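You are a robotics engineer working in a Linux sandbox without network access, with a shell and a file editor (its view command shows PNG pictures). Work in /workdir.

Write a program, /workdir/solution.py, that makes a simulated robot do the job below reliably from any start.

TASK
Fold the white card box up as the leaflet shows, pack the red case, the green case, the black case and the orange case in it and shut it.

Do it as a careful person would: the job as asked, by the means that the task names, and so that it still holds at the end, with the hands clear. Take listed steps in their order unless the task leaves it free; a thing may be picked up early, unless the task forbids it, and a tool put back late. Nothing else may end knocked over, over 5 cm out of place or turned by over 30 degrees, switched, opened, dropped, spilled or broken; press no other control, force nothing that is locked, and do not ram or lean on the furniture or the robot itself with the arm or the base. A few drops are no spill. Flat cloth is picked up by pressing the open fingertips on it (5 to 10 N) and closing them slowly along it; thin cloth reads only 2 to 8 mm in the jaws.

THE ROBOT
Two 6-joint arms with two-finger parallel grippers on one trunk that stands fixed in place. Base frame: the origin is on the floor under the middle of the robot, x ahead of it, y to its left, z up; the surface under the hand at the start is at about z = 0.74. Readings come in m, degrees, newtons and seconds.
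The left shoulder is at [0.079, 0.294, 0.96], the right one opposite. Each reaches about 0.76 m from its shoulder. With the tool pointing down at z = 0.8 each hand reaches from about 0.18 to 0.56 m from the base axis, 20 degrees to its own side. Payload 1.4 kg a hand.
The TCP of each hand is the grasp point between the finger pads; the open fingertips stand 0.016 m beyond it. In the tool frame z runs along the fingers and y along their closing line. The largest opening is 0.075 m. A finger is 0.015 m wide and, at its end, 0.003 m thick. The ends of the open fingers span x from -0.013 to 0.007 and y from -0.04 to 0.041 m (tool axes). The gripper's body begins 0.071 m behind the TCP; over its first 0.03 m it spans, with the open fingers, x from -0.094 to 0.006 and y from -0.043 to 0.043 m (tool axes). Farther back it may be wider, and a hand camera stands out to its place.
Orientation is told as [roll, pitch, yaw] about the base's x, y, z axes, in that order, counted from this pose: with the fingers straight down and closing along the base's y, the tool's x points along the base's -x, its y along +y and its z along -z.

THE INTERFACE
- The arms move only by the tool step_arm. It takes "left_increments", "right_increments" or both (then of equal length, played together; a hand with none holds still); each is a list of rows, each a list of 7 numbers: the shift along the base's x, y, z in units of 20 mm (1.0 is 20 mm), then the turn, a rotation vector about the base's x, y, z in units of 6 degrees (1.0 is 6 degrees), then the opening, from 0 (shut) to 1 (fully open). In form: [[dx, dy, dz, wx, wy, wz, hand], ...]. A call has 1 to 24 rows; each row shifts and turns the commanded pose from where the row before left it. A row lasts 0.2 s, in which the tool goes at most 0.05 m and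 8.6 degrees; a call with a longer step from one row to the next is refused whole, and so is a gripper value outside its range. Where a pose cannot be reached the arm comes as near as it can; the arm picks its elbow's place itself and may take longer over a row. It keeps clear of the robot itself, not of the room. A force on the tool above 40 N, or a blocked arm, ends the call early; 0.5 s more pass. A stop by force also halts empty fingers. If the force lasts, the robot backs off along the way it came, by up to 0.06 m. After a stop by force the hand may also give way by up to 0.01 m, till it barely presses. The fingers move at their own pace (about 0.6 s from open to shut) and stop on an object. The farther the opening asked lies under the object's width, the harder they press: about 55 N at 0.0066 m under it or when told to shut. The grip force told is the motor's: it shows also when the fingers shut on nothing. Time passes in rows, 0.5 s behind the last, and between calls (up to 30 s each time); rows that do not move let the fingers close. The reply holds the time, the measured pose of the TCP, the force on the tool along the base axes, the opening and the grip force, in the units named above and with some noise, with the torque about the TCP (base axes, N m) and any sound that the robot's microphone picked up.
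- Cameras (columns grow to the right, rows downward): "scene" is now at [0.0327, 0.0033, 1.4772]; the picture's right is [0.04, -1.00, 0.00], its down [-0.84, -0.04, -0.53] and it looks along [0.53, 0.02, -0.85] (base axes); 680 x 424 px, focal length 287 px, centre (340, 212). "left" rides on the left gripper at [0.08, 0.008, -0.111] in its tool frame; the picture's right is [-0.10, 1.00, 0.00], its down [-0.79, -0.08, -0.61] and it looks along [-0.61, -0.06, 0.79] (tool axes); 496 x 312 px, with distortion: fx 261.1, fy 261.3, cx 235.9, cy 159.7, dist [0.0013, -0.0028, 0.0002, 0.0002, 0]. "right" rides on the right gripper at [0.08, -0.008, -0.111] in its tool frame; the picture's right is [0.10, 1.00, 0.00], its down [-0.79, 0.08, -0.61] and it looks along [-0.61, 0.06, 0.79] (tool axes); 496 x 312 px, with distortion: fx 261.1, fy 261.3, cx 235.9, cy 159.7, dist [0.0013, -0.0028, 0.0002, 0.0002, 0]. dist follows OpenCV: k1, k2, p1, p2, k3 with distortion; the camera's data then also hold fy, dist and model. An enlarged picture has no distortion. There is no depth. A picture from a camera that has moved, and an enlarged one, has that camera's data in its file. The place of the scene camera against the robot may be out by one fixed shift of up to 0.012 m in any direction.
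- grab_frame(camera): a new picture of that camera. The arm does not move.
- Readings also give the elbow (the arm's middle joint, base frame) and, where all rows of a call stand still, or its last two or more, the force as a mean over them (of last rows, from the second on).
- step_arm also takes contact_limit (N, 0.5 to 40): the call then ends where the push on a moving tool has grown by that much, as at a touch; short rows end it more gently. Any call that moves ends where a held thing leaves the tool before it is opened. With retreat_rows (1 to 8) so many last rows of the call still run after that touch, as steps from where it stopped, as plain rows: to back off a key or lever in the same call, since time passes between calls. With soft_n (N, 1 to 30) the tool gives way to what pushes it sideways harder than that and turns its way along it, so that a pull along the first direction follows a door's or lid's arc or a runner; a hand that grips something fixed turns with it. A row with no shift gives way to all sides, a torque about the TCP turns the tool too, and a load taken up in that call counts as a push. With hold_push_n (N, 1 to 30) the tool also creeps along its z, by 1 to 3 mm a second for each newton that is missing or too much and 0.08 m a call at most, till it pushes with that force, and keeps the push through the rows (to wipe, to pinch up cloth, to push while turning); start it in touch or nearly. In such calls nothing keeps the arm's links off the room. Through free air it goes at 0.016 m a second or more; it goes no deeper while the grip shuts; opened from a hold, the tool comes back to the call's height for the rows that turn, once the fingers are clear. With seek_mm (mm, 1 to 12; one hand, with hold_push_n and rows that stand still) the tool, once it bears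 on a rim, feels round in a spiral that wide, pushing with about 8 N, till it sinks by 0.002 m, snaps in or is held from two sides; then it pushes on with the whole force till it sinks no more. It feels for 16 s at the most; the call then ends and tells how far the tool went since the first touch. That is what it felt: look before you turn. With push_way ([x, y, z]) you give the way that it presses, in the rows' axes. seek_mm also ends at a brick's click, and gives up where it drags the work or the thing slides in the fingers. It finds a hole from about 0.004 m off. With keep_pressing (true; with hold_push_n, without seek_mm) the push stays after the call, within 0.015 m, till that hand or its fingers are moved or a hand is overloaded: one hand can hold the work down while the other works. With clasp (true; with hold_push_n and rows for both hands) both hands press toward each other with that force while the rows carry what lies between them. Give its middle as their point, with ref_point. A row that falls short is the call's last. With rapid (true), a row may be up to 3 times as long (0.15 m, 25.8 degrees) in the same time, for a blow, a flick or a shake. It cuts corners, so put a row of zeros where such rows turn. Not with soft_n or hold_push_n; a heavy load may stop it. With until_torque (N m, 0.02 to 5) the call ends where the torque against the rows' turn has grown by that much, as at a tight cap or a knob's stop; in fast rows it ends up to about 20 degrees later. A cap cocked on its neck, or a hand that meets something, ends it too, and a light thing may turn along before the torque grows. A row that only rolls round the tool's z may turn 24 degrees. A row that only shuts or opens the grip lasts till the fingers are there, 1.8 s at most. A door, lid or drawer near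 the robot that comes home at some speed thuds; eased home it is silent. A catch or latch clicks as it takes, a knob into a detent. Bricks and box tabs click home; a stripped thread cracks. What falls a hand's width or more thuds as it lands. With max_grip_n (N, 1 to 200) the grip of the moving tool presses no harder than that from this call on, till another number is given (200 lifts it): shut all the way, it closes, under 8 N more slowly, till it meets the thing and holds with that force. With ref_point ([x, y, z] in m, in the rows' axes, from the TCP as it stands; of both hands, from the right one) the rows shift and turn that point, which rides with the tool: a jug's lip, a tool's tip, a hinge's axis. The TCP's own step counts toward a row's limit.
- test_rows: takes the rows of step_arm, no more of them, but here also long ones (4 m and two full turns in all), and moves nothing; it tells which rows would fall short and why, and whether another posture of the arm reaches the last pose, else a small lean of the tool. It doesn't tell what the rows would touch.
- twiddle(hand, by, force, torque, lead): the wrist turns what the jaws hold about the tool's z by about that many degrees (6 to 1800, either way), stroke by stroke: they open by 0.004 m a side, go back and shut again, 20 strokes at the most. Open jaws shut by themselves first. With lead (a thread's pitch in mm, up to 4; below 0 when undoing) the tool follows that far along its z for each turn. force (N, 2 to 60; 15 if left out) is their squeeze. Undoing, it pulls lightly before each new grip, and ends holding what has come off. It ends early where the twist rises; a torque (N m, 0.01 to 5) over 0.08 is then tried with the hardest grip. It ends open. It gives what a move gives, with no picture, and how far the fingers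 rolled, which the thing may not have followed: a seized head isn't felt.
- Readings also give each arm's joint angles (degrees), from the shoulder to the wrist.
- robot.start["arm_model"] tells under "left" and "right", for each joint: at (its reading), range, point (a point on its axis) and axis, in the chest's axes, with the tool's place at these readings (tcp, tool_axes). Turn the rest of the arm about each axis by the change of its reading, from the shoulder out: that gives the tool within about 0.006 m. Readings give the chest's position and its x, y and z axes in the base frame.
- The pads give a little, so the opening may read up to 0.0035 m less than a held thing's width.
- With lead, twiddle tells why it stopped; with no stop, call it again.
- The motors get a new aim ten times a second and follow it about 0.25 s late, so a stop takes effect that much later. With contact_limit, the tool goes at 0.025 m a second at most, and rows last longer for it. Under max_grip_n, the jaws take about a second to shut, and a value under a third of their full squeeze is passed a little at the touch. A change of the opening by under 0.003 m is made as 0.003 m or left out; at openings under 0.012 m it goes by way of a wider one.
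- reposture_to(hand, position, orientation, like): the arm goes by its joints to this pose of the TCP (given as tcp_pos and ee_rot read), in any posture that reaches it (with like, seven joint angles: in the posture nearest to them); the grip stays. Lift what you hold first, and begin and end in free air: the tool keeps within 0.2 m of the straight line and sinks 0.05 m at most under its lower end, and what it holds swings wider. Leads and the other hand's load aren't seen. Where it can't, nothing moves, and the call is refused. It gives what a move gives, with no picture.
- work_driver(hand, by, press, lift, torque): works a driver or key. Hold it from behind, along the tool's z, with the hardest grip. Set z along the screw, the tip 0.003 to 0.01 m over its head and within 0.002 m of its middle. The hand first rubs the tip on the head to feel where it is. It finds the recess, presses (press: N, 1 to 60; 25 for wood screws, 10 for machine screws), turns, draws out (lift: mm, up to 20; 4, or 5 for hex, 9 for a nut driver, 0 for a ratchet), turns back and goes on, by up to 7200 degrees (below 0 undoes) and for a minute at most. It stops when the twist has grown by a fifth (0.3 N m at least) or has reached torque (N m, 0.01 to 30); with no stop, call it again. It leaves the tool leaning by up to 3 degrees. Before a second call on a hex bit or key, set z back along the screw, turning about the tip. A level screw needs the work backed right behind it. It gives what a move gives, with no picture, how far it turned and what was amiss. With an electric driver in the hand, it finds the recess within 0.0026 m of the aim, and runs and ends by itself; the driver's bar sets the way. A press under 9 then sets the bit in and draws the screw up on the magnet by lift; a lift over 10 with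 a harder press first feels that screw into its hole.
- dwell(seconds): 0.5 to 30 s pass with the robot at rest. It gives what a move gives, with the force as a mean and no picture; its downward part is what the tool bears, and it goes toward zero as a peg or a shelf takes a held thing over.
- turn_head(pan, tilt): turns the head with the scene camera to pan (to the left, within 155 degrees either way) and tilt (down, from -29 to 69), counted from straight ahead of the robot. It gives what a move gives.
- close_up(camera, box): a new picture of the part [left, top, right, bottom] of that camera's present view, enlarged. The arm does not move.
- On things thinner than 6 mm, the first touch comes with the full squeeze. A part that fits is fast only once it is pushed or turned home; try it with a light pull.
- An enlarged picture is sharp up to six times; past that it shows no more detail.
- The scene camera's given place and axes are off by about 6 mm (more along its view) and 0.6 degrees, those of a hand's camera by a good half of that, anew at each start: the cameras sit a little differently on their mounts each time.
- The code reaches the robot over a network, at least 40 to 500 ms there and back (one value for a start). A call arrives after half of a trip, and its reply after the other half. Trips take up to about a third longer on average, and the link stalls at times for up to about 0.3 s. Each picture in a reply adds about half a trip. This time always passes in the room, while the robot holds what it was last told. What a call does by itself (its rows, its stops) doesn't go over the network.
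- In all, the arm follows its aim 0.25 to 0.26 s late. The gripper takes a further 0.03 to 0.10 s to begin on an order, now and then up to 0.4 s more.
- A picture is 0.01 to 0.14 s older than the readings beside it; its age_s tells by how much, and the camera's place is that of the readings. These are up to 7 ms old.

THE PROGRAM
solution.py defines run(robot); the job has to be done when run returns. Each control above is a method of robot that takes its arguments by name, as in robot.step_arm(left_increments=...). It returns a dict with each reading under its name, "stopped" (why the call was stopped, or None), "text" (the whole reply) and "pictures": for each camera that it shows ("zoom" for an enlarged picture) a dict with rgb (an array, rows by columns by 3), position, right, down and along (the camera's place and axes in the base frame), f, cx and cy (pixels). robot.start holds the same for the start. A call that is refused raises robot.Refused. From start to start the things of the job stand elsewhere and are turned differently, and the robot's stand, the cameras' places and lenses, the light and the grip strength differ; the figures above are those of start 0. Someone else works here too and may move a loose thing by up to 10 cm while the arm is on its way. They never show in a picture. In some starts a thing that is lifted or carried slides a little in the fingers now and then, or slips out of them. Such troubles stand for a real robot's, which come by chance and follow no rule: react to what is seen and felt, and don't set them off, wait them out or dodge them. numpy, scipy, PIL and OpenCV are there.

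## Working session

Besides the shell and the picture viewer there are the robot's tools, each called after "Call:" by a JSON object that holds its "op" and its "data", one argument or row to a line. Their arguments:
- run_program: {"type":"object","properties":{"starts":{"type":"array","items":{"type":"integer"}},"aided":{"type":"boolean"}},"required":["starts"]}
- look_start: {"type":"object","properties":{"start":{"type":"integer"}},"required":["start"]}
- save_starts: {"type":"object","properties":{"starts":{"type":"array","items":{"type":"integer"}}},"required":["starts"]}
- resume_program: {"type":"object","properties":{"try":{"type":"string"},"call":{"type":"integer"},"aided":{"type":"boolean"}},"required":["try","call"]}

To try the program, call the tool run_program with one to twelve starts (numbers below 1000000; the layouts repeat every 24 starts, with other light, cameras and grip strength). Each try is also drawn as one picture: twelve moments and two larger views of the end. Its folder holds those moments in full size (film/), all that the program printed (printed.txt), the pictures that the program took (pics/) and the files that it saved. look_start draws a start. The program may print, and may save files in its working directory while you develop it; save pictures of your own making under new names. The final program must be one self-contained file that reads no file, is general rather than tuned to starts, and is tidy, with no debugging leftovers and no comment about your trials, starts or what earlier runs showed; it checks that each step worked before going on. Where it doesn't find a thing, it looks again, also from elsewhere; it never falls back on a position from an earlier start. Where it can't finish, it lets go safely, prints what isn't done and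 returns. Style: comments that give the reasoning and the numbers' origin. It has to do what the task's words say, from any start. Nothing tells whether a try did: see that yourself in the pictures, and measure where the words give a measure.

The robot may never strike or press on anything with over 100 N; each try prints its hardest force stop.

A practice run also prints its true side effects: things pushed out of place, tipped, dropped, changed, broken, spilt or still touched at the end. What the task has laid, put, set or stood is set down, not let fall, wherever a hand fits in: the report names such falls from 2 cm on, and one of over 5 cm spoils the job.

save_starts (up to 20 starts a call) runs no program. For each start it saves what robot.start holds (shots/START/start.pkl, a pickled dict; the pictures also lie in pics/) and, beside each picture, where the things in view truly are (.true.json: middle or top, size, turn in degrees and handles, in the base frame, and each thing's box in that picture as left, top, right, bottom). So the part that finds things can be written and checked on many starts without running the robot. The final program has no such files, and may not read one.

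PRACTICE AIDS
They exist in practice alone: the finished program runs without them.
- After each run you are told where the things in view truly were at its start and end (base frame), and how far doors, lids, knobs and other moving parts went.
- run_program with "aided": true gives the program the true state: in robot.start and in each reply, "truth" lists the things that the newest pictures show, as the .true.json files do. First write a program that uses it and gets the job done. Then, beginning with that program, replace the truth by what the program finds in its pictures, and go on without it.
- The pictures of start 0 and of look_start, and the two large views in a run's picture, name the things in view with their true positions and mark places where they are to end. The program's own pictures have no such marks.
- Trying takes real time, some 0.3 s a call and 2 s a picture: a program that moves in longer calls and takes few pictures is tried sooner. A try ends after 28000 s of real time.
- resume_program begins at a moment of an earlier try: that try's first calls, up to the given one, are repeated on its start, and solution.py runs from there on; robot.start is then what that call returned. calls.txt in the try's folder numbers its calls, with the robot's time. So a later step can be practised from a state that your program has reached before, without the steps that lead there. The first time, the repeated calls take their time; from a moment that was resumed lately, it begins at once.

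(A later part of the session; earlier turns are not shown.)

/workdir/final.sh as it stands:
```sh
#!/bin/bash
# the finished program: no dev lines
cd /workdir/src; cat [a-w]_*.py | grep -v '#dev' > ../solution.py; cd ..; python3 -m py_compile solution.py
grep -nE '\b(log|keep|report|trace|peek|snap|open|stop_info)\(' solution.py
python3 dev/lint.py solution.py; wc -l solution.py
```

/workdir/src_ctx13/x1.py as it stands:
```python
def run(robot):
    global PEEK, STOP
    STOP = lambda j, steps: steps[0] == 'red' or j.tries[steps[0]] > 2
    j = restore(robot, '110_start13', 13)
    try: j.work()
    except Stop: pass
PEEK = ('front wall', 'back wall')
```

```bash
cd /workdir && cat src/m_carry.py
```

```text
# ---------------------------------------------------------------- moving the box and the cases

# Places for the cases in the box frame: clear of the flap, which comes down behind the front wall.
SLOTS = list(product((0.029, -0.02), (0.03, -0.03)))


def riding(frame, grip, lift=0.0, gap=None):
    """The waypoint of a grip that is given in a frame."""
    return Way(frame(grip.p) + [0, 0, lift], frame.R @ grip.R, grip.gap if gap is None else gap, grip.push)


def footprint(angles):
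    """Points on the edges of the box's panels and within them, in the box frame."""
    return np.vstack([folded(name, np.vstack([rim, (rim + rim.mean(0)) / 2]), angles) for name, rim in EDGES.items()])


def distances(places, points):
    """How far each place is from the nearest of the points, seen from above."""
    places = np.atleast_2d(places)[:, :2]
    return KDTree(points[:, :2]).query(places)[0] if len(points) else np.ones(len(places))


class Carrier(Closer):
    """Slides the box to where the hands can work on it, and carries the cases."""

    def clearance(self, place):
        """How far the box would be from other things and from the robot's plate, and its floor from tipping off the table."""
        points = place(extent(self.angles))
        return min(self.around.clearance(points).min(), points[:, 0].min() - 0.15, place.x - self.around.front - 0.03)

    def box_grips(self):
        """Grips (cost, wall, waypoint in the box frame): 22 mm deep on a standing side, or else
        with the open fingertips pressed on the floor, where they hold better than the table does."""
        standing = [name for name in SIDES if self.angles[name] > 55]
        for name, upright, yaw, pitch in product(standing, (False, True), (0, 180), (0, 15, -15, -30)):
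            s, lean = np.sign(PANELS[name][1][1]), 0 if upright else 90 - self.angles[name]
            point = (0, s * (0.0865 + 0.02 * np.sin(rad(lean))), 0.021)
            gap = min(0.045 + 0.06 * np.cos(rad(self.angles[name] + lean)), GAP)    # room for a top that leans out
            R = rot_x(rad(-s * lean)) @ from_angles(0, pitch, yaw)
            yield 1e-4 * abs(pitch) + 0.002 * upright, name, Way(point, R, gap)
        for yaw, pitch in product(range(0, 360, 45), (0, -20)) if not standing else ():
            yield 1e-4 * abs(pitch), "floor", tool_at([0, 0, CARD], from_angles(0, pitch, yaw), 0.07, push=(0, 0, -12))

    def plan_carry(self, target):
        """Hand, grip and places on the way to target; only a part of the way, if no grip lasts for all of it."""
        least, grips, options = min(0.01, self.clearance(self.box) - 0.003), [], []
        for (cost, wall, grip), hand in product(self.box_grips(), HANDS):
            ways = [riding(self.box, grip.moved(-back * grip.R[:, 2])) for back in (0, 0.03)]
            grips.append((min(self.room(hand, ways, self.obstacles([wall])), 0.012), cost, hand, grip))
        for lead in (1, 2, 0.5):    # shift and turn together, shift first, or turn first
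            path = [self.box.toward(target, t ** (1 / lead), t ** lead) for t in np.linspace(0, 1, 13)]
            for margin, cost, hand, grip in grips if min(map(self.clearance, path)) > least else ():
                part = []
                for place in path:
                    room = min(margin, self.room(hand, [riding(place, grip)], self.around.points))
                    if room <= 0:
                        break
                    margin, part = room, part + [place]
                # Less than half of the way isn't worth a grip.
                options.append((len(part) - 5.5 + margin - cost - 0.001 * (lead != 1), hand, grip, part))
        return best_of(options)

    def carry(self, hand, grip, path):
        self.fly({hand: riding(self.box, grip.moved(-0.03 * grip.R[:, 2]))})
        self.settle([hand])
        self.check_box()
        self.move({hand: riding(self.box, grip).moved(0, 0, 0)}, step=0.008)
        if grip.push.any():
            self.move({hand: [riding(place, grip) for place in path]}, step=0.006, spin=2.0)
            self.let_go(hand)
        else:
            self.move({hand: Way(gap=0.0)}, rest=4, max_grip_n=20)
            if self.arm[hand].gap < CARD / 3:
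                raise Trouble("the fingers missed the side wall")
            ways = [riding(place, grip, 0.004, 0.0) for place in path] + [riding(path[-1], grip, 0, 0.0)]
            self.move({hand: ways}, step=0.01, spin=3.0, carrying=True)
            self.move({hand: Way(gap=grip.gap)}, rest=2)
        self.note_box(path[-1])

    def note_box(self, place):
        """The box has a new place, and the packed cases have gone along with it."""
        for name in filter(self.packed, SHARES):
            case = self.cases[name]
            x, y, _ = place(self.box.local(case.origin))
            self.cases[name] = Case(x, y, case.yaw + place.yaw - self.box.yaw, CARD, case.standing)
        self.box = place

    def in_box(self, case):
        return (abs(self.box.local(case.origin)[:2]) < PANELS["floor"][3][:, :2].max(0)).all()

    def packed(self, name):
        """Is the case in the box, clear of where the flap (u = -49 mm) and the wings (v = 81 mm) come down?"""
        if name not in self.cases:
            return False
        u, v, _ = self.box.local(self.cases[name].corners).T
        return u.min() > -0.047 and u.max() < 0.061 and abs(v).max() < 0.076

    def unpacked(self):
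        """The cases still to be packed, with any that lies so near to an earlier one that it may lean on it."""
        done = []
        for name in filter(self.packed, SHARES):
            if all(np.linalg.norm(self.cases[name].origin - self.cases[earlier].origin) > CASE + 0.003 for earlier in done):
                done.append(name)
        return [name for name in SHARES if name not in done]

    def case_points(self, leave):
        return np.vstack([NOTHING] + [case.rim() for name, case in self.cases.items() if name != leave])

    def plan_case(self, name, places, yaws):
        """Hand, grip and last waypoint that bring a case to one of the places (cost, point), turned to one of the yaws."""
        points, grips, options = np.vstack([self.obstacles(), self.case_points(name)]), [], []
        # The fingers turn a case square to themselves, so they may stand askew by 20 degrees.
        for hand, quarter, skew, pitch in product(HANDS, range(0, 360, 90), (0, 20, -20), (0, -15, -30, -42, 15)):
            grip = Way((0, 0, 0.007), from_angles(0, pitch, quarter + skew), 0.07 if skew else 0.06)
            way = riding(self.cases[name], grip)
            # The hand's camera may find the case some millimetres farther off.
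            farther = way.moved(0.01, -0.005 * SIDE[hand], 0.02)
            margin = min(self.room(hand, [way, way.moved(0, 0, 0.02)], points), self.room(hand, [farther]), 0.01)
            if margin > 0:
                grips.append((margin - 1e-4 * abs(pitch) - 2e-4 * abs(skew), hand, pitch, grip))
        for hand, pitch in {grip[1:3] for grip in grips}:
            score, _, _, grip = max((g for g in grips if g[1:3] == (hand, pitch)), key=lambda g: g[0])
            for (cost, point), yaw in product(places, yaws):
                end = Way(point + grip.p, from_angles(0, pitch, yaw), 0.05)
                margin = min(self.room(hand, [end, end.moved(0, 0, 0.04)], points), 0.008)
                if margin > 0:
                    spin = np.linalg.norm(turn_vector(end.R @ riding(self.cases[name], grip).R.T))
                    options.append((1 + score + margin - cost - 0.001 * spin, hand, grip, end))
        return best_of(options)

    def watch(self, hand, name, case, within, share):
        """A fresh sight of a case that a hand is closing in on."""
        seen = see_again(self.look(hand), name, case, share) or fit_case(self.look_at(case.corners, 8), name, case)
        log('   seen', name, seen and ((seen.origin - case.origin)[:2] * 1000).round(1))  #dev
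        if seen is None or abs(wrap(seen.yaw - case.yaw)) > 0.25 or np.linalg.norm(seen.origin - case.origin) > within:
            raise Moved(f"the {name} case has been moved")
        return seen

    def pick(self, name, hand, grip):
        """Close in on a case by sight and grip it."""
        share = -1 if self.in_box(self.cases[name]) else 0.3   # from close by, a wall may hide all of it
        case = self.cases.pop(name)
        self.fly({hand: self.drawn_in(hand, riding(case, grip, 0.06))})
        case = self.watch(hand, name, case, 0.015, max(share, 0.1))
        self.move({hand: riding(case, grip, 0.02)})
        self.settle([hand])
        case = self.watch(hand, name, case, 0.008, share)
        self.move({hand: riding(case, grip)}, step=0.008)
        self.watch(hand, name, case, 0.008, share)
        self.move({hand: Way(gap=0.0)}, rest=4, max_grip_n=20)
        if not (CASE_HEIGHT if case.standing else CASE) - 0.006 < self.arm[hand].gap < CASE + 0.004:
            raise Trouble(f"the fingers missed the {name} case")
        return case

    def move_case(self, name, hand, grip, end):
        """Carry a case no higher than it takes to clear what lies on the way."""
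        arm, case = self.arm[hand], self.pick(name, hand, grip)
        height = arm.pose()[0][2] - case.origin[2]      # of the fingers' end above the case's underside
        yaw = np.arctan2(end.R[1, 1], end.R[0, 1]) + np.pi / 2 * (arm.gap > 0.03)
        start, points = arm.goal, np.vstack([self.obstacles(), self.case_points(name)])
        ways = dense([Way(w.p, w.R, 0.0) for w in [start] + self.swing(hand, start, end)], 0.015)
        for way in ways:
            near = points[np.linalg.norm(points[:, :2] - way.p[:2], axis=1) < 0.055]
            way.p[2] = near[:, 2].max(initial=TABLE + 0.005) + 0.012 + height
        self.move({hand: [self.drawn_in(hand, way) for way in ways]}, step=0.018, carrying=True)
        log('   came', (arm.miss() * 1000).round(), deg(arm.q - arm.q_aim), 'droop', deg(arm.droop))  #dev
        self.settle([hand])

        # The case may sit off the fingers' middle, or have slid there: the hand makes up for that.
        along = np.cross(end.R[:, 1], [0, 0, 1])
        top = arm.pose()[0] + [0, 0, CASE_HEIGHT - height]
        off = 0 if case.standing else off_middle(self.look(hand), name, top, along)
        log('   in hand', round(off * 1000, 1), 'height', round(height * 1000, 1), 'pitch', round(deg(np.arcsin(end.R[2, 0]))), 'miss', (arm.miss() * 1000).round())  #dev
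        self.lower(hand, end.p - grip.p, height, -off * along, points)
        self.move({hand: Way(gap=end.gap)}, rest=2)
        self.move({hand: self.drawn_in(hand, arm.goal.moved(0, 0, 0.04))})
        self.cases[name] = Case(*end.p[:2], yaw, end.p[2] - grip.p[2] - TABLE, case.standing)

    def lower(self, hand, place, height, shift, points):
        """Bring a held case down on a place till it bears, with the fingers' end that high above it and shifted.

        A case that rests too high has met one of the points, and goes down again farther from that.
        """
        arm, down, above = self.arm[hand], place + [0, 0, height], self.arm[hand].goal
        for _ in range(4):
            down = down + shift
            ways = [self.drawn_in(hand, above), self.drawn_in(hand, above.moved(shift)), Way(down), Way(push=(0, 0, -2))]
            self.move({hand: ways}, step=0.006, carrying=True)
            log('   down miss', (arm.miss() * 1000).round(), deg(arm.q - arm.q_aim), arm.way, arm.force)  #dev
            high = arm.miss()[2]
            if high < CASE_HEIGHT / 2:
                return
            away = place + [0, 0, high] - points
            shift = 0.009 * unit(away[np.linalg.norm(away * [1, 1, 2], axis=1).argmin()] * [1, 1, 0])
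            above = arm.goal.moved(0, 0, high + 0.006)

    def pack(self, name):
        """Lay a case in a free slot; if no one grip serves for that, bring it within easier reach first."""
        others = np.array([case.origin for other_name, case in self.cases.items() if other_name != name]).reshape(-1, 3)
        points = [self.box(u, v, CARD) for u, v in SLOTS]
        free = [(0.01 * np.linalg.norm(p - self.cases[name].origin), p) for p in points if distances(p, others)[0] > 0.036]
        try:
            plan = self.plan_case(name, free, deg(self.box.yaw) + np.array([0, 180]))
        except Trouble:
            self.set_aside(name, NOTHING, NOTHING)
        else:
            self.move_case(name, *plan)

    def set_aside(self, name, busy, later):
        """Put a case down within easy reach, clear of the busy points and if possible of those needed later."""
        x, y = np.arange(self.around.front + 0.04, 0.66, 0.015), np.arange(-0.45, 0.45, 0.015)
        grid, others = np.array(list(product(x, y, [TABLE]))), self.case_points(name)
        busy = np.vstack([busy, self.box(footprint(self.angles))])
        clear = np.min([self.around.clearance(grid), distances(grid, busy) - 0.015, distances(grid, others)], axis=0)
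        reach = np.hypot(grid[:, 0] - 0.06, abs(grid[:, 1]) - 0.3)  # an upright hand works best 0.26 to 0.46 m from its shoulder
        cost = (0.05 * np.linalg.norm(grid - self.cases[name].origin, axis=1) + 0.4 * np.maximum(abs(reach - 0.36) - 0.1, 0)
                - 0.6 * np.minimum(clear, 0.06) - 0.5 * np.minimum(distances(grid, later), 0.065))
        order = [i for i in np.argsort(cost) if clear[i] > 0.04]
        for first in range(0, min(len(order), 240), 24):
            try:
                plan = self.plan_case(name, [(cost[i], grid[i]) for i in order[first:first + 24:3]], range(0, 360, 45))
            except Trouble:
                continue
            log('  aside', name, plan[0], plan[2].p)  #dev
            return self.move_case(name, *plan)
        self.draw_near(name)

    def draw_near(self, name):
        """A case that can't be gripped where it lies is raked nearer, with the shut fingers laid over its far edge."""
        case, options = self.cases.pop(name), []
        points = np.vstack([self.obstacles(), self.case_points(name)])
        taken = np.vstack([points, self.box(footprint(self.angles))])
        # The flatter the hand, the farther it reaches. Where even that is too short, friction on the top is all there is.
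        pitches, rolls, overs = (25, 45, 52, 58), (0, 60, -60, 90, -90, 105, -105), (0.016, 0.011, 0.006, -0.01)
        for hand, pitch, roll, veer, over in product(HANDS, pitches, rolls, (0, 35, -35, 70, -70), overs):
            facing = rot_z(np.arctan2(case.y - 0.3 * SIDE[hand], case.x - 0.06))
            R, pull = facing @ from_angles(0, -pitch, 0) @ rot_z(rad(roll)), facing @ rot_z(rad(veer)) @ [-1, 0, 0]
            edge = case.corners[:4].mean(0) - pull * CASE / 2 / abs(pull @ case.R).max()
            way = tool_at(edge - over * pull - [0, 0, max(over, 0) / 2], R, push=(0, 0, -3))
            ways = [way.moved(0, 0, 0.03), way, Way(way.p + 0.07 * pull, R, 0.0, way.push + 1.5 * pull)]
            track = case.origin + np.outer([0.035, 0.07], pull)
            free = min(distances(track, taken).min() - 0.03, self.on_table(track[1]) - 0.02)
            margin = min(self.room(hand, ways, points, 0.012), free, 0.003)
            options.append((margin * np.cos(rad(veer)) ** 2 * (1 + 60 * over - (pitch + abs(roll) / 3) / 400), hand, ways))
        hand, ways = self.reach(options)
        log('  draw', hand, ways[1].p, ways[1].R[:, 2], ways[1].R[:, 0], (ways[1].p - case.origin) * 1000, self.arm[hand].miss() * 1000); self.move({hand: ways[1]}, step=0.005); log(self.arm[hand].miss() * 1000); snap(self, hand)  #dev
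        self.move({hand: ways[1:]}, step=0.004)
        self.move({hand: [Way(), self.drawn_in(hand, ways[2].toward(ways[0], 0.25).moved(0, 0, 0.015))]}, step=0.006)
```

```bash
cd /workdir && cat src/n_job.py src/z_dev.py src/x0.py src/x1.py; cat sm.sh
```

```text
# ---------------------------------------------------------------- the job

# The leaflet's steps, each with the angle at which its panel must rest before the next one works.
FOLDS = {"left side": 62, "right side": 62, "left front ear": 66, "right front ear": 66, "left back ear": 85, "right back ear": 85,
         "wall top": 25, "front wall": 80, "right wing": 87, "left wing": 87, "flap": 33}
WALL = ("front wall", "wall top", "inner wall")
# Yaw, pitch, roll and height of the left hand for views of the blank: every wrist joint gets turned.
LOOKS = [(-30, -10, 0, .10), (0, -5, 22, .12), (20, -22, -10, .11), (-45, -25, -15, .13),
         (-85, -10, 0, .11), (-70, -5, 25, .13), (-40, 12, 0, .12)]


class Job(Carrier):
    """Look, do the first step that is still undone, and look again."""

    def __init__(self, robot):
        super().__init__(robot)
        self.tries, self.calibrated = Counter(), False
        self.loose = set()      # panels that have been worked on and may stand at any angle
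        self.last = None        # the step whose outcome has yet to be seen

    def views(self):
        """The head's view of the table; then, while something is missing, the hands' views from above it."""
        yield self.overview
        yield self.look("scene")
        for hand in HANDS:
            self.fly({hand: Way((0.33, 0.2 * SIDE[hand], 0.95), from_angles(0, 10, 0), GAP)})
            view = self.look(hand)
            self.park()
            yield view

    def look_at_blank(self, hand):
        """Views of the flat blank from several poses of a hand, and of its fingertips."""
        s, middle, shots, tips = SIDE[hand], self.box(0.03, 0, 0), [], []
        for yaw, pitch, roll, height in LOOKS:
            R = from_angles(s * roll, pitch, s * yaw)
            sight = R @ self.mount[hand][1] @ unit([0, -0.2, 1])
            way = Way(middle + sight * (height + 0.12) / sight[2] - R @ self.mount[hand][0], R, GAP)
            shifts = [k * 0.02 * unit([*direction, 0]) for k in range(7) for direction in ((0.06, 0.3 * s) - way.p[:2], (1, 0))]
            way = next((w for w in map(way.moved, shifts) if self.room(hand, [w], self.obstacles()) > 0.012), None)
            paths = way and self.flight({hand: way}, tries=2)
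            if paths:
                self.travel(paths)
                view = fit_camera(self.look(hand), self.box)
                if view:
                    shots.append((hand, self.arm[hand].q, view))
                    found = self.see_fingertips(hand, view, self.box) if len(tips) < 3 else None
                    tips += [] if found is None else [found]
        self.park()
        return shots, tips

    def level_head(self):
        """The blank's size and shape in the picture tell the head camera's true height and tilt."""
        self.scene_error = np.zeros(6)
        box = search_box(self.look("scene"), self.angles)
        view = self.look_at(box(extent(self.angles)), 12)
        fitted = fit_camera(view, Sight(view).fit(box, [self.angles], [])[0])
        if fitted:
            self.scene_error = np.r_[0, 0, fitted.place[2] - view.place[2], turn_vector(fitted.axes @ view.axes.T)]

    def calibrate(self):
        """The blank's known outline serves as a target for all three cameras, and so for both arms."""
        self.robot.turn_head(pan=0, tilt=60)
        self.walls = table_ends(self.look("scene"))
        self.park()
        self.level_head()
        self.look("scene")
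        self.see_box()
        self.around = Surroundings(self.overview, self.box, self.angles, [])
        outline = self.box(extent(self.angles))
        scene = self.look_at(outline, 10)
        (left, left_tips), (right, right_tips) = map(self.look_at_blank, HANDS)
        before, after = fit_camera(scene, self.box), fit_camera(self.look_at(outline, 10), self.box)
        if not (before and after) or abs(after.pixel(outline) - before.pixel(outline)).max() > 2:
            raise Trouble("the blank has been moved")
        if min(len(left), len(right)) < 3:
            raise Trouble("the hands get too few views of the blank")
        self.box = self.solve_calibration(left + right, {"left": left_tips, "right": right_tips}, scene, before, self.box)
        self.walls, self.calibrated = table_ends(self.look("scene")), True

    def guesses(self):
        """The angles as they were, and what the last step may have made of them."""
        changes = []
        if self.last in ("wall top", "front wall", "tabs"):
            stages = (6, 0, 0), (25, 10, 3), (45, 5, 0), (25, 45, 5), (40, 55, 25), (54, 75, 45), (62, 55, 38), (75, 70, 25)
            sides = dict.fromkeys(SIDES, min(76, *(self.angles[name] for name in SIDES)))   # unlocked, they lean out
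            changes = [dict(zip(WALL, stage), **sides) for stage in stages] + [LOCKED]
        elif self.last == "lid":
            stages = (0, 0), (25, 0), (46, 0), (46, 30), (50, 45), (70, 55), (85, 70), (88, 82), (88, 93)
            changes = [{"back wall": wall, "lid": lid, "flap": 85 if wall + lid > 150 else min(self.angles["flap"], 60)}
                       for wall, lid in stages]
        elif self.last in PANELS:
            changes = [{self.last: angle} for angle in range(0, 111, 12)]
        return [self.angles] + [{**self.angles, **change} for change in changes]

    def see_box(self):
        """Fit the box's place and angles to a close view; if it isn't there, search one view after another."""
        guesses, box, views = self.guesses(), self.box, self.views()
        for _ in range(5):
            if box is not None:
                sight = Sight(self.look_at(box(np.vstack([extent(guess) for guess in guesses])), 12))
                box, angles = sight.fit(box, guesses, sorted(self.loose))
                showing, beyond = sight.misfit(box, angles)
                keep(self, sight.view, box, angles, showing, beyond)  #dev
                if showing < 1.0 and beyond < 4 and sight.view.inside(sight.view.pixel(box(extent(angles))), 0).all():
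                    self.note_box(box)
                    self.angles, self.last = angles, None
                    return
            view = next(views, None)
            if view is None:
                break
            box = search_box(view, self.angles if box is None else angles)
        raise Trouble("the box is not to be seen")

    def case_at(self, name, point):
        """A close look at a patch of the case's colour."""
        on_card = distances(point, self.box(footprint(self.angles)))[0] < 0.02 and abs(self.box.local(point)[1]) < 0.08
        flat, standing = (Case(*point[:2], 0, CARD * on_card, way) for way in (False, True))
        view = self.look_at(flat.corners, 12)
        return fit_case(view, name, flat) or fit_case(view, name, standing)

    def see_case(self, name):
        """Confirm a case at its last place, or else search one view after another for its colour."""
        known = self.cases.pop(name, None)
        for view in self.views():
            seen, points = known, search_case(view, name, self.around.front)
            if known and distances(known.origin, points)[0] > 0.005:
                seen = see_again(self.look_at(known.corners, 12), name, known, 0.65)
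            for point in points:
                seen = seen or self.case_at(name, point)
            if seen:
                self.cases[name] = seen
                return
        raise Trouble(f"the {name} case is not to be seen")

    def survey(self):
        """With the hands out of the way, see the box, the cases and all else on the table anew."""
        self.park()
        self.look("scene")
        self.see_box()
        if self.angles["front wall"] > FOLDS["front wall"]:
            self.angles.update(LOCKED)
            self.loose -= LOCKED.keys()
        if self.tries["lid"] == 0:
            for name in SHARES:
                self.see_case(name)
        self.around = Surroundings(self.overview, self.box, self.angles, self.cases.values())

    def undone(self):
        """The steps that are left, in order. After two tries a panel may rest 8 degrees short."""
        if self.angles["back wall"] + self.angles["lid"] >= 175:    # only a lid whose flap is tucked in stays level
            return []
        folds = [name for name, angle in FOLDS.items()
                 if self.angles[name] < angle - 8 * (self.tries[name] >= 2 and name not in WALL)]
        if "front wall" not in folds and not self.clicked and self.tries["tabs"] < 3:
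            folds.insert(0, "tabs")
        return folds * (self.tries["lid"] == 0) + self.unpacked() + ["lid"]

    def methods(self, step):
        """How a step is planned, and how it is done."""
        if step == "wall top":
            return lambda _: self.plan_fold("front wall"), self.kink
        if step in ("front wall", "tabs"):
            return lambda _: self.plan_roll("front wall"), self.seat_tabs if step == "tabs" else self.roll
        if step == "lid":
            return self.plan_lid, self.close_lid
        return (self.plan_ear, self.fold_ear) if "ear" in step else (self.plan_fold, self.fold)

    def stations(self):
        """Where the box is best worked on: lengthwise for sides and ears, then crosswise with its lid to the left."""
        lengthwise = Frame(0.41, 0, 0) if abs(self.box.yaw) < np.pi / 2 else Frame(0.43, 0, np.pi)
        return lengthwise, Frame(np.clip(self.around.front + 0.15, 0.36, 0.42), 0.02, np.pi / 2)

    def places(self, step):
        """Places for the box, the best first. Its present one wins if it is nearly as good."""
        lengthwise, crosswise = self.stations()
        if step in ("wall top", "front wall", "tabs", "lid"):
            best = crosswise
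        elif self.tries["wall top"] == 0 and max(self.angles[name] for name in SIDES) > 55:
            best = lengthwise
        else:
            best = self.box
        shifts = list(product(np.arange(-0.06, 0.13, 0.02), np.arange(-0.09, 0.1, 0.03), rad([0, 12, -12, 25, -25])))
        grid = [Frame(f.x + dx, f.y + dy, f.yaw + spin) for f in (lengthwise, crosswise) for dx, dy, spin in shifts]
        places = [(best.distance(place), place) for place in grid if place.distance(self.box) > 0.015]
        for _, place in sorted(places + [(best.distance(self.box) - 0.035, self.box)], key=lambda option: option[0]):
            if place is self.box or self.clearance(place) > 0.02:
                yield place

    def plan_step(self, step):
        """The step, its plan, and how to bring the box to the place for it (None if it is there)."""
        here = self.box
        steps = [name for name in self.undone() if name in SIDES] if step in SIDES else [step]
        for place in list(self.places(step))[:200]:
            for step in steps:
                self.box, self.wary = place, 0.003 * (place is not here)
                try:
                    plan = self.methods(step)[0](step)
                    self.box, self.wary = here, 0.0
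                    return step, plan, None if place is here else self.plan_carry(place)
                except Trouble:
                    continue
                finally:
                    self.box, self.wary = here, 0.0
        raise Trouble(f"there is no place where the hands get at the {step}")

    def advance(self, step):
        """One action toward a step: clear a case away, slide the box, or do the step itself."""
        if step in SHARES:
            self.tries[step] += 1
            return self.pack(step)
        if step == "lid" and self.angles["back wall"] + self.angles["lid"] > 158:     # the flap is in, but not home
            self.tries[step] += 1
            self.last = step
            return self.press_lid()
        step, plan, carry = self.plan_step(step)
        low = [w.p + s * w.R[:, 1] * w.gap / 2 for w in plan.work for s in (-1, 0, 1)]
        low = np.array([p for p in low if p[2] < TABLE + 0.022]).reshape(-1, 3)
        swept = np.vstack([place(footprint(self.angles)) for place in (carry[2] if carry else [self.box])])
        for name, case in self.cases.items():
            # A case's corners lie 27 mm from its middle.
            to_fingers, to_box = distances(case.origin, low)[0], distances(case.origin, swept)[0]
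            in_the_way = to_fingers < 0.048 or to_box < (0.04 if carry else 0.018)
            if in_the_way and not (self.packed(name) and self.angles["front wall"] == 90):
                later = np.vstack([place(footprint({}) * 1.2) for place in self.stations()[bool(self.tries["wall top"]):]])
                return self.set_aside(name, np.vstack([low, swept]), later)
        if carry:
            log('  carry', carry[0], carry[2][-1], len(carry[2]))  #dev
            return self.carry(*carry)
        self.tries[step] += 1
        self.last = step
        self.loose |= set(WALL if step in WALL + ("tabs",) else ("back wall", "lid") if step == "lid" else [step])
        self.methods(step)[1](plan)

    def recover(self):
        """Stop pushing, set down what is held, open the fingers unless they are empty, and draw back."""
        for hand, arm in self.arm.items():
            if arm.goal.p[2] > TABLE + 0.17:
                continue
            moves = [(Way(*arm.pose(), 0 if arm.laden else arm.goal.gap), {})]
            if arm.laden:
                moves.append((Way([*arm.pose()[0][:2], TABLE + 0.008]), {"contact_limit": 6}))
            for way, options in moves + [(Way(gap=GAP * (arm.gap > CARD / 3)), {"rest": 2})]:
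                with suppress(Trouble):
                    self.move({hand: way}, step=0.006, **options)
            with suppress(Trouble):
                self.move({hand: arm.goal.moved(-0.02 * arm.goal.R[:, 2] + [0, 0, 0.01])}, step=0.006)

    def work(self):
        """Step by step, till all is done. The 16 steps and the moves between them come to about 25 actions."""
        troubles = 0
        for _ in range(90):
            try:
                if not self.calibrated:
                    self.calibrate()
                self.survey()
                steps = self.undone()
                report(self, steps)  #dev
                if not steps:
                    return
                if self.tries[steps[0]] >= 8:
                    break
                self.advance(steps[0])
            except Trouble as trouble:
                troubles += 1
                if troubles > 15:
                    raise
                print("Trying again:", trouble)
                self.recover()
        raise Trouble("more tries bring no progress")


def run(robot):
    job = Job(robot)
    try:
        job.work()
        print("The box is folded, packed and shut.")
    except (Trouble, robot.Refused) as trouble:
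        print(f"Giving up: {trouble}. Not done: {', '.join(job.undone())}.")
        job.recover()
        with suppress(Trouble):
            job.park()

import pickle, glob, sys, time
from PIL import Image
np.set_printoptions(precision=2, suppress=True, linewidth=200)
PEEK = ()
class Tap:
    def __init__(s, robot, n=0):
        s._r = robot; s.n = n; s.start = robot.start; s.Refused = robot.Refused; s.truth = robot.start.get('truth'); s.t = 0
    def __getattr__(s, name):
        f = getattr(s._r, name)
        def g(**k):
            s.n += 1
            r = f(**k)
            if r.get('pictures'): s.truth = r.get('truth')
            s.t = r.get('time', s.t)
            for line in r.get('text', '').split('\n'):
                if 'heard' in line or 'click' in line: log('   <<', s.n, name, line[:100])
            return r
        return g
def checkpoint(j, name):
    d = {k: v for k, v in j.__dict__.items() if k not in ('robot', 'crease', 'reply')}
    pickle.dump((j.robot.n, plainify(d)), open(f'ck_{name}.pkl', 'wb'))
def plainify(o):
    if type(o).__name__ in ('Arm', 'Way', 'Frame', 'Case', 'View', 'Surroundings'): return {'__c': type(o).__name__, 'd': plainify({k: v for k, v in o.__dict__.items() if k != 'smooth'})}
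    if type(o) is dict: return {k: plainify(v) for k, v in o.items()}
    if isinstance(o, (list, tuple)): return type(o)(plainify(v) for v in o)
    return o
def revive(o):
    if type(o) is dict and '__c' in o:
        c = globals()[o['__c']]; x = c.__new__(c); x.__dict__.update(revive(o['d']))
        if o['__c'] == 'View': x.smooth = cv2.GaussianBlur(x.rgb.astype(np.float32), (0, 0), 0.7)
        if o['__c'] == 'Frame': x.__dict__.setdefault('base', 0.)
        return x
    if type(o) is dict: return {k: revive(v) for k, v in o.items()}
    if isinstance(o, (list, tuple)): return type(o)(revive(v) for v in o)
    return o
def restore(robot, run, name):
    n, d = pickle.load(open(glob.glob(f'/workdir/runs/{run}*/ck_{name}.pkl')[0], 'rb'))
    j = Job.__new__(Job); j.robot = Tap(robot, n); j.__dict__.update(revive(d)); j.__dict__.setdefault('table_colour', {c: 255 * TABLE_COLOUR for c in HANDS + ('scene',)}); j.__dict__.setdefault('adrift', set()); j.__dict__.setdefault('calibrated', True); j.__dict__.setdefault('clicked', j.angles['front wall'] == 90)
    j.cases = {k: c if isinstance(c, Case) else Case(c.x, c.y, c.yaw, c.base) for k, c in j.cases.items()}
    for a in j.arm.values(): a.__dict__.setdefault('laden', False)
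    if 'walls' not in j.__dict__: j.walls = table_ends(j.overview)
    log('walls', j.walls)
    return j
def snap(j, what):
    j.q = getattr(j, 'q', 0) + 1
    Image.fromarray((j.look(what) if isinstance(what, str) else j.look_at(what, 20)).rgb).save(f'q{j.q:02d}.png')
TRUE = {n: 'white card box ' + n.replace('wing', 'lid wing').replace('flap', 'lid flap') for n in PANELS}
def true_box(t):
    b = [o for o in t if o['name'] == 'white card box'][0]
    yaw = rad(b['yaw'] + 90); P = []; Q = []
    for n in ('left side', 'right side', 'front wall', 'back wall'):
        for o in t:
            if o['name'] == TRUE[n]: P.append(PANELS[n][1][:2]); Q.append(o['pivot'][:2])
    P = np.array(P + [[0, 0]]); Q = np.array(Q + [b['centre'][:2]])
    f = least_squares(lambda x: np.r_[(P @ rot_z(x[2])[:2, :2].T + x[:2] - Q).ravel(), (x[2] - yaw) * .06], [*b['centre'][:2], yaw]).x
    return Frame(*f), b['tilt']
def short(n): return ''.join(w[0] for w in n.split()) if ' ' in n else n
def true_angles(j): return {n: o['now'] for n in PANELS for o in j.robot.truth or [] if o['name'] == TRUE[n] and 'now' in o}
def log(*a):
    with open('log.txt', 'a') as f: print(*a, file=f)
def trace(j, c, level=1):
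    if level == 2: c = j.crease
    a = j.arm[c.hand]
    log('    ' * level, short(c.name), c.hand[0], (np.array(c.finger(a)) * 1000).round(), 'miss', (a.miss() @ c.site.R * 1000).round(), 'sh', round(c.shift * 1000, 1), round(c.table * 1000, 1), 'push', (a.goal.push @ c.site.R)[::2].round(1), 'gap', round(a.gap * 1000, 1))
def peek(j, name):
    if PEEK is not True and not any(p in name for p in PEEK): return
    j.k = getattr(j, 'k', 0) + 1
    v = j.look_at(j.box(PANELS[name][1] + np.array([[.07, .07, 0], [-.07, -.07, .05]])), 0); Image.fromarray(v.rgb).save(f'p{j.k:02d}.png')
    log('        peek', j.k, ' '.join(f"{short(n)}={a:.0f}" for n, a in true_angles(j).items() if abs(a) > .5))
Body.peek = peek; Body.trace = trace
def keep(j, v, box, angles, *misfit):
    j.s = getattr(j, 's', 0) + 1
    Image.fromarray(v.rgb).save(f's{j.s:02d}.png')
    pickle.dump(plainify(dict(view=v, box=box, angles=angles, truth=j.robot.truth, prior=(j.box, j.guesses(), sorted(j.loose)))), open(f's{j.s:02d}.pkl', 'wb'))
    t = true_angles(j); e = ''
    if any(o['name'] == 'white card box' for o in j.robot.truth or []):
        b = true_box(j.robot.truth)[0]; e = np.array([(box.x - b.x) * 1000, (box.y - b.y) * 1000, deg(wrap(box.yaw - b.yaw))]).round(1)
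    log(f' s{j.s}', box, e, np.round(misfit, 2), ' '.join(f"{short(n)}={angles[n]:.0f}" + (f"/{t[n]:.0f}" if n in t and abs(t[n] - angles[n]) > 2.5 else '') for n in PANELS if angles[n] and n in j.loose or abs(t.get(n, 0) - angles[n]) > 4))
class Stop(Exception): pass
STOP = None
def report(j, steps):
    j.p = getattr(j, 'p', 0) + 1
    checkpoint(j, j.p)
    log(f'P{j.p} call {j.robot.n} t {j.robot.t:.0f} cpu {time.process_time():.0f}:', steps[:1], j.tries[steps[0]] if steps else '')
    if STOP and STOP(j, steps): raise Stop()
_print = print
def print(*a, **k):
    _print(*a, **k)
    if 'file' not in k: log('!!', *a)
_run = run
def wall(j, tag=''):
    j.look_at(j.box(PANELS['wall top'][1] + np.array([[.05, .05, 0], [-.05, -.05, .05]])), 0)
    t = true_angles(j); a = [t.get(n, np.nan) for n in WALL]
    log('        wall', tag, a, 'edge', round(1000 * folded('inner wall', np.array([[-.1515, 0, 0]]), dict(zip(WALL, a)))[0, 2], 1))
def stop_info(j, stop):
    a, b = (j.balls(h, Way(*j.arm[h].pose(), j.arm[h].gap)) for h in HANDS)
    d = np.linalg.norm(a[0][0][:, None] - b[0][0], axis=2) - a[1][:, None] - b[1]
    log('   near', [(*map(int, np.unravel_index(k, d.shape)), round(d.flat[k] * 1000)) for k in np.argsort(d.ravel())[:3]], [(j.box.local(j.arm[h].pose()[0]) * 1000).round() for h in HANDS])
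    if 'blocked' in stop or 'force' in stop:
        snap(j, np.vstack([a[0][0][:10], b[0][0][:10]])); snap(j, 'left'); snap(j, 'right')
PEEK = ('front wall', 'back wall')
def run(robot):
    _run(Tap(robot))
_off = off_middle
OFFS = [0.022, -0.02, 0.02, -0.02]
def off_middle(*a): return _off(*a) + (OFFS.pop(0) if OFFS else 0)
def run(robot):
    global PEEK, STOP
    STOP = lambda j, steps: steps[0] == 'lid' or j.tries[steps[0]] > 4
    j = restore(robot, '113_start1', 21)
    try: j.work()
    except Stop: pass
#!/bin/bash
# sm.sh RUN: one line of steps for each start of a batch
for d in /workdir/runs/$1_*; do echo -n "$(basename $d): "; python3 - $d <<'PY'
import sys,re
o=[];last=''
for l in open(sys.argv[1]+'/log.txt'):
    m=re.match(r"P(\d+) call (\d+) t (\d+).*\[(.*)\]",l)
    if m:
        n=m[4].strip("'"); n=''.join(w[0] for w in n.split()) if ' ' in n else n
        o.append(f"{m[1]}:{n or 'DONE t'+m[3]}")
    elif l.startswith('  carry'): o[-1]+='(C)'
    elif l.startswith('  aside'): o[-1]+='(A)'
    elif l.startswith('!!') and 'is folded' not in l: o.append('['+l[3:].strip().replace('Trying again: ','')[:130]+']')
    elif '<<' in l: o.append('<'+l.split('heard')[-1].strip(': \n')[:20]+'>')
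    elif l.startswith('STOP'): o.append('L' if 'left the' in l else 'S')
    elif 'peek' in l: last=l.split(None,2)[-1].strip()
print(' '.join(o),'|',last if 'DONE' in ''.join(o) else '')
PY
done
```

```bash
cd /workdir && cp -r src src_ctx14 && ./final.sh && awk 'length>125 {print NR": "length": "$0}' solution.py; cat dev/ed.py
```

```text
unused globals ['facets']
unused attributes []
unknown self attributes ['CELL', 'REACH', 'SPAN', 'TILT']
unused in plan_lid ['name']
long lines 13
2383 solution.py
393: 130:             goals = {hand: Way(way.p, way.R, way.gap, way.push + more * (extra / (extra @ direction) if more > 0 else direction))}
475: 140:         return Frame(self.x + shift * (other.x - self.x), self.y + shift * (other.y - self.y), self.yaw + spin * wrap(other.yaw - self.yaw))
656: 129: EDGES = {name: np.insert(rim_points(panel[3][:, :2], 0.008, 0.004, 0)[0], 2, CARD / 2, axis=1) for name, panel in PANELS.items()}
679: 129:         found.append((np.array([a + up, b + up, b - up, a - up]), normal * np.sign(normal @ (a - outline.mean(0))), 2 - creased))
802: 128: SHARES = {"red": (0.585, 0.205, 0.21), "green": (0.24, 0.47, 0.29), "black": (0.33, 0.33, 0.34), "orange": (0.53, 0.315, 0.155)}
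838: 130:     match = cv2.filter2D(like.astype(np.float32), -1, disc / disc.sum() - 1.2 * ring / ring.sum(), borderType=cv2.BORDER_CONSTANT)
850: 127:         hull = cv2.convexHull(np.round((view.pixel(Case(*x, guess.base, guess.standing).corners) - 0.5) * 16).astype(np.int32))
857: 129:     like = likeness(view.smooth, view.table_colour, name, 0.25, 0.79 if guess.base else 1.22) * grown(drawing(x), int(25 * size))
858: 133:     parts, count = ndi.label(ndi.binary_fill_holes(cv2.morphologyEx(like, cv2.MORPH_CLOSE, np.ones((int(3 * size) | 1,) * 2)) > 0.5))
871: 134:     """A case near its known place. Where a wall or a finger spoils its outline, the right colour on this share of its top will do."""
872: 132:     top = np.array(list(product(np.linspace(0.13, 0.87, 7), repeat=2))) @ (case.corners[[1, 3]] - case.corners[0]) + case.corners[0]
883: 128:     points = middle - [0, 0, 0.003] + np.outer(steps, along) + np.outer([-0.006, 0, 0.006], np.cross(along, [0, 0, 1]))[:, None]
931: 142:         self.points = points[(self.clearance(view.ground(points, TABLE)) < 0.004) & (abs(points[:, 1] + 0.02) < 0.48) & (points[:, 0] < 0.82)]
1032: 126:         fit = least_squares(misses, np.r_[np.zeros(36), blank.x, blank.y, blank.yaw], loss="soft_l1", f_scale=2, x_scale=0.01)
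1149: 131:             least = min(least, plate.min(), table.min(), self.off_wall(hand, centres, radii), finger_room(way, points) + self.wary)
1501: 144:         self.move({hand: [crease.down(a, 0.8 * crease.strain(a)) for a in np.linspace(reached - 10, max(crease.rest - 20, 10), 6)]}, step=0.003)
1744: 130:         way = Crease.at(self, r, z + CARD / 2, lift * np.array([-np.sin(slopes[1]), np.cos(slopes[1])]), 90 - deg(slopes[2]), 0.0)
1801: 127:                 work = [hinge.on_flap(0, flap, 0.024, 0, 0.03), hinge.on_flap(0, flap), hinge.on_flap(55, flap, 0, 1.3)] + work
1802: 126:             margin = min(self.room(hand, work + [hinge.astride(AJAR + 2, (-7, 0)), hinge.astride(0, (0, -6))], points), 0.015)
1812: 147:         self.move({back: [hinge.at(0.16, 0.05), hinge.at(0.12, 0.05, (-1, 0)), hinge.at(0.09, 0.055, (-1.8, 0)), hinge.at(0.062, 0.058, (-2.2, 0)),
1817: 141:         self.move({back: [hinge.on_lid(AJAR + 4, GAP), hinge.astride(AJAR + 3, (-1, 0), GAP), hinge.astride(AJAR + 2, (-1, 0))]}, step=0.005)
1829: 134:         self.move({hand: [hinge.on_flap(a, flap, 0, 1.3 * min(a / 12, 1)) for a in (4, 9, 16, 24, 34, 44, 55)]}, step=0.008, spin=3.0)
1830: 146:         self.move({hand: [hinge.on_flap(44, flap, 0, 0.8), hinge.on_flap(27, flap), hinge.on_flap(27, flap, 0.03)]}, step=0.008, spin=3.0, rest=1)
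1855: 133:         hand, ways = self.reach([(score, hand, [way.moved(0, 0, 0.09), Way(way.p + [0, 0, HEIGHT - CARD / 2], way.R, 0.0, way.push)])
1856: 128:                                  for score, hand, (_, way) in self.presses(lambda h: self.holds(h, [(-0.02, 0)], 10, NOTHING))])
1888: 126:         """How far the box would be from other things and from the robot's plate, and its floor from tipping off the table."""
2072: 129:         reach = np.hypot(grid[:, 0] - 0.06, abs(grid[:, 1]) - 0.3)  # an upright hand works best 0.26 to 0.46 m from its shoulder
2109: 131: FOLDS = {"left side": 62, "right side": 62, "left front ear": 66, "right front ear": 66, "left back ear": 85, "right back ear": 85,
2143: 128:             shifts = [k * 0.02 * unit([*direction, 0]) for k in range(7) for direction in ((0.06, 0.3 * s) - way.p[:2], (1, 0))]
def sub(f, a, b, n=1):
    p = '/workdir/src/' + f; s = open(p).read()
    assert s.count(a) == n, (f, a[:60], s.count(a))
    open(p, 'w').write(s.replace(a, b))
def between(f, a, b, new):
    p = '/workdir/src/' + f; s = open(p).read()
    i = s.index(a); k = s.index(b, i) if b else len(s)
    open(p, 'w').write(s[:i] + new + s[k:])
```

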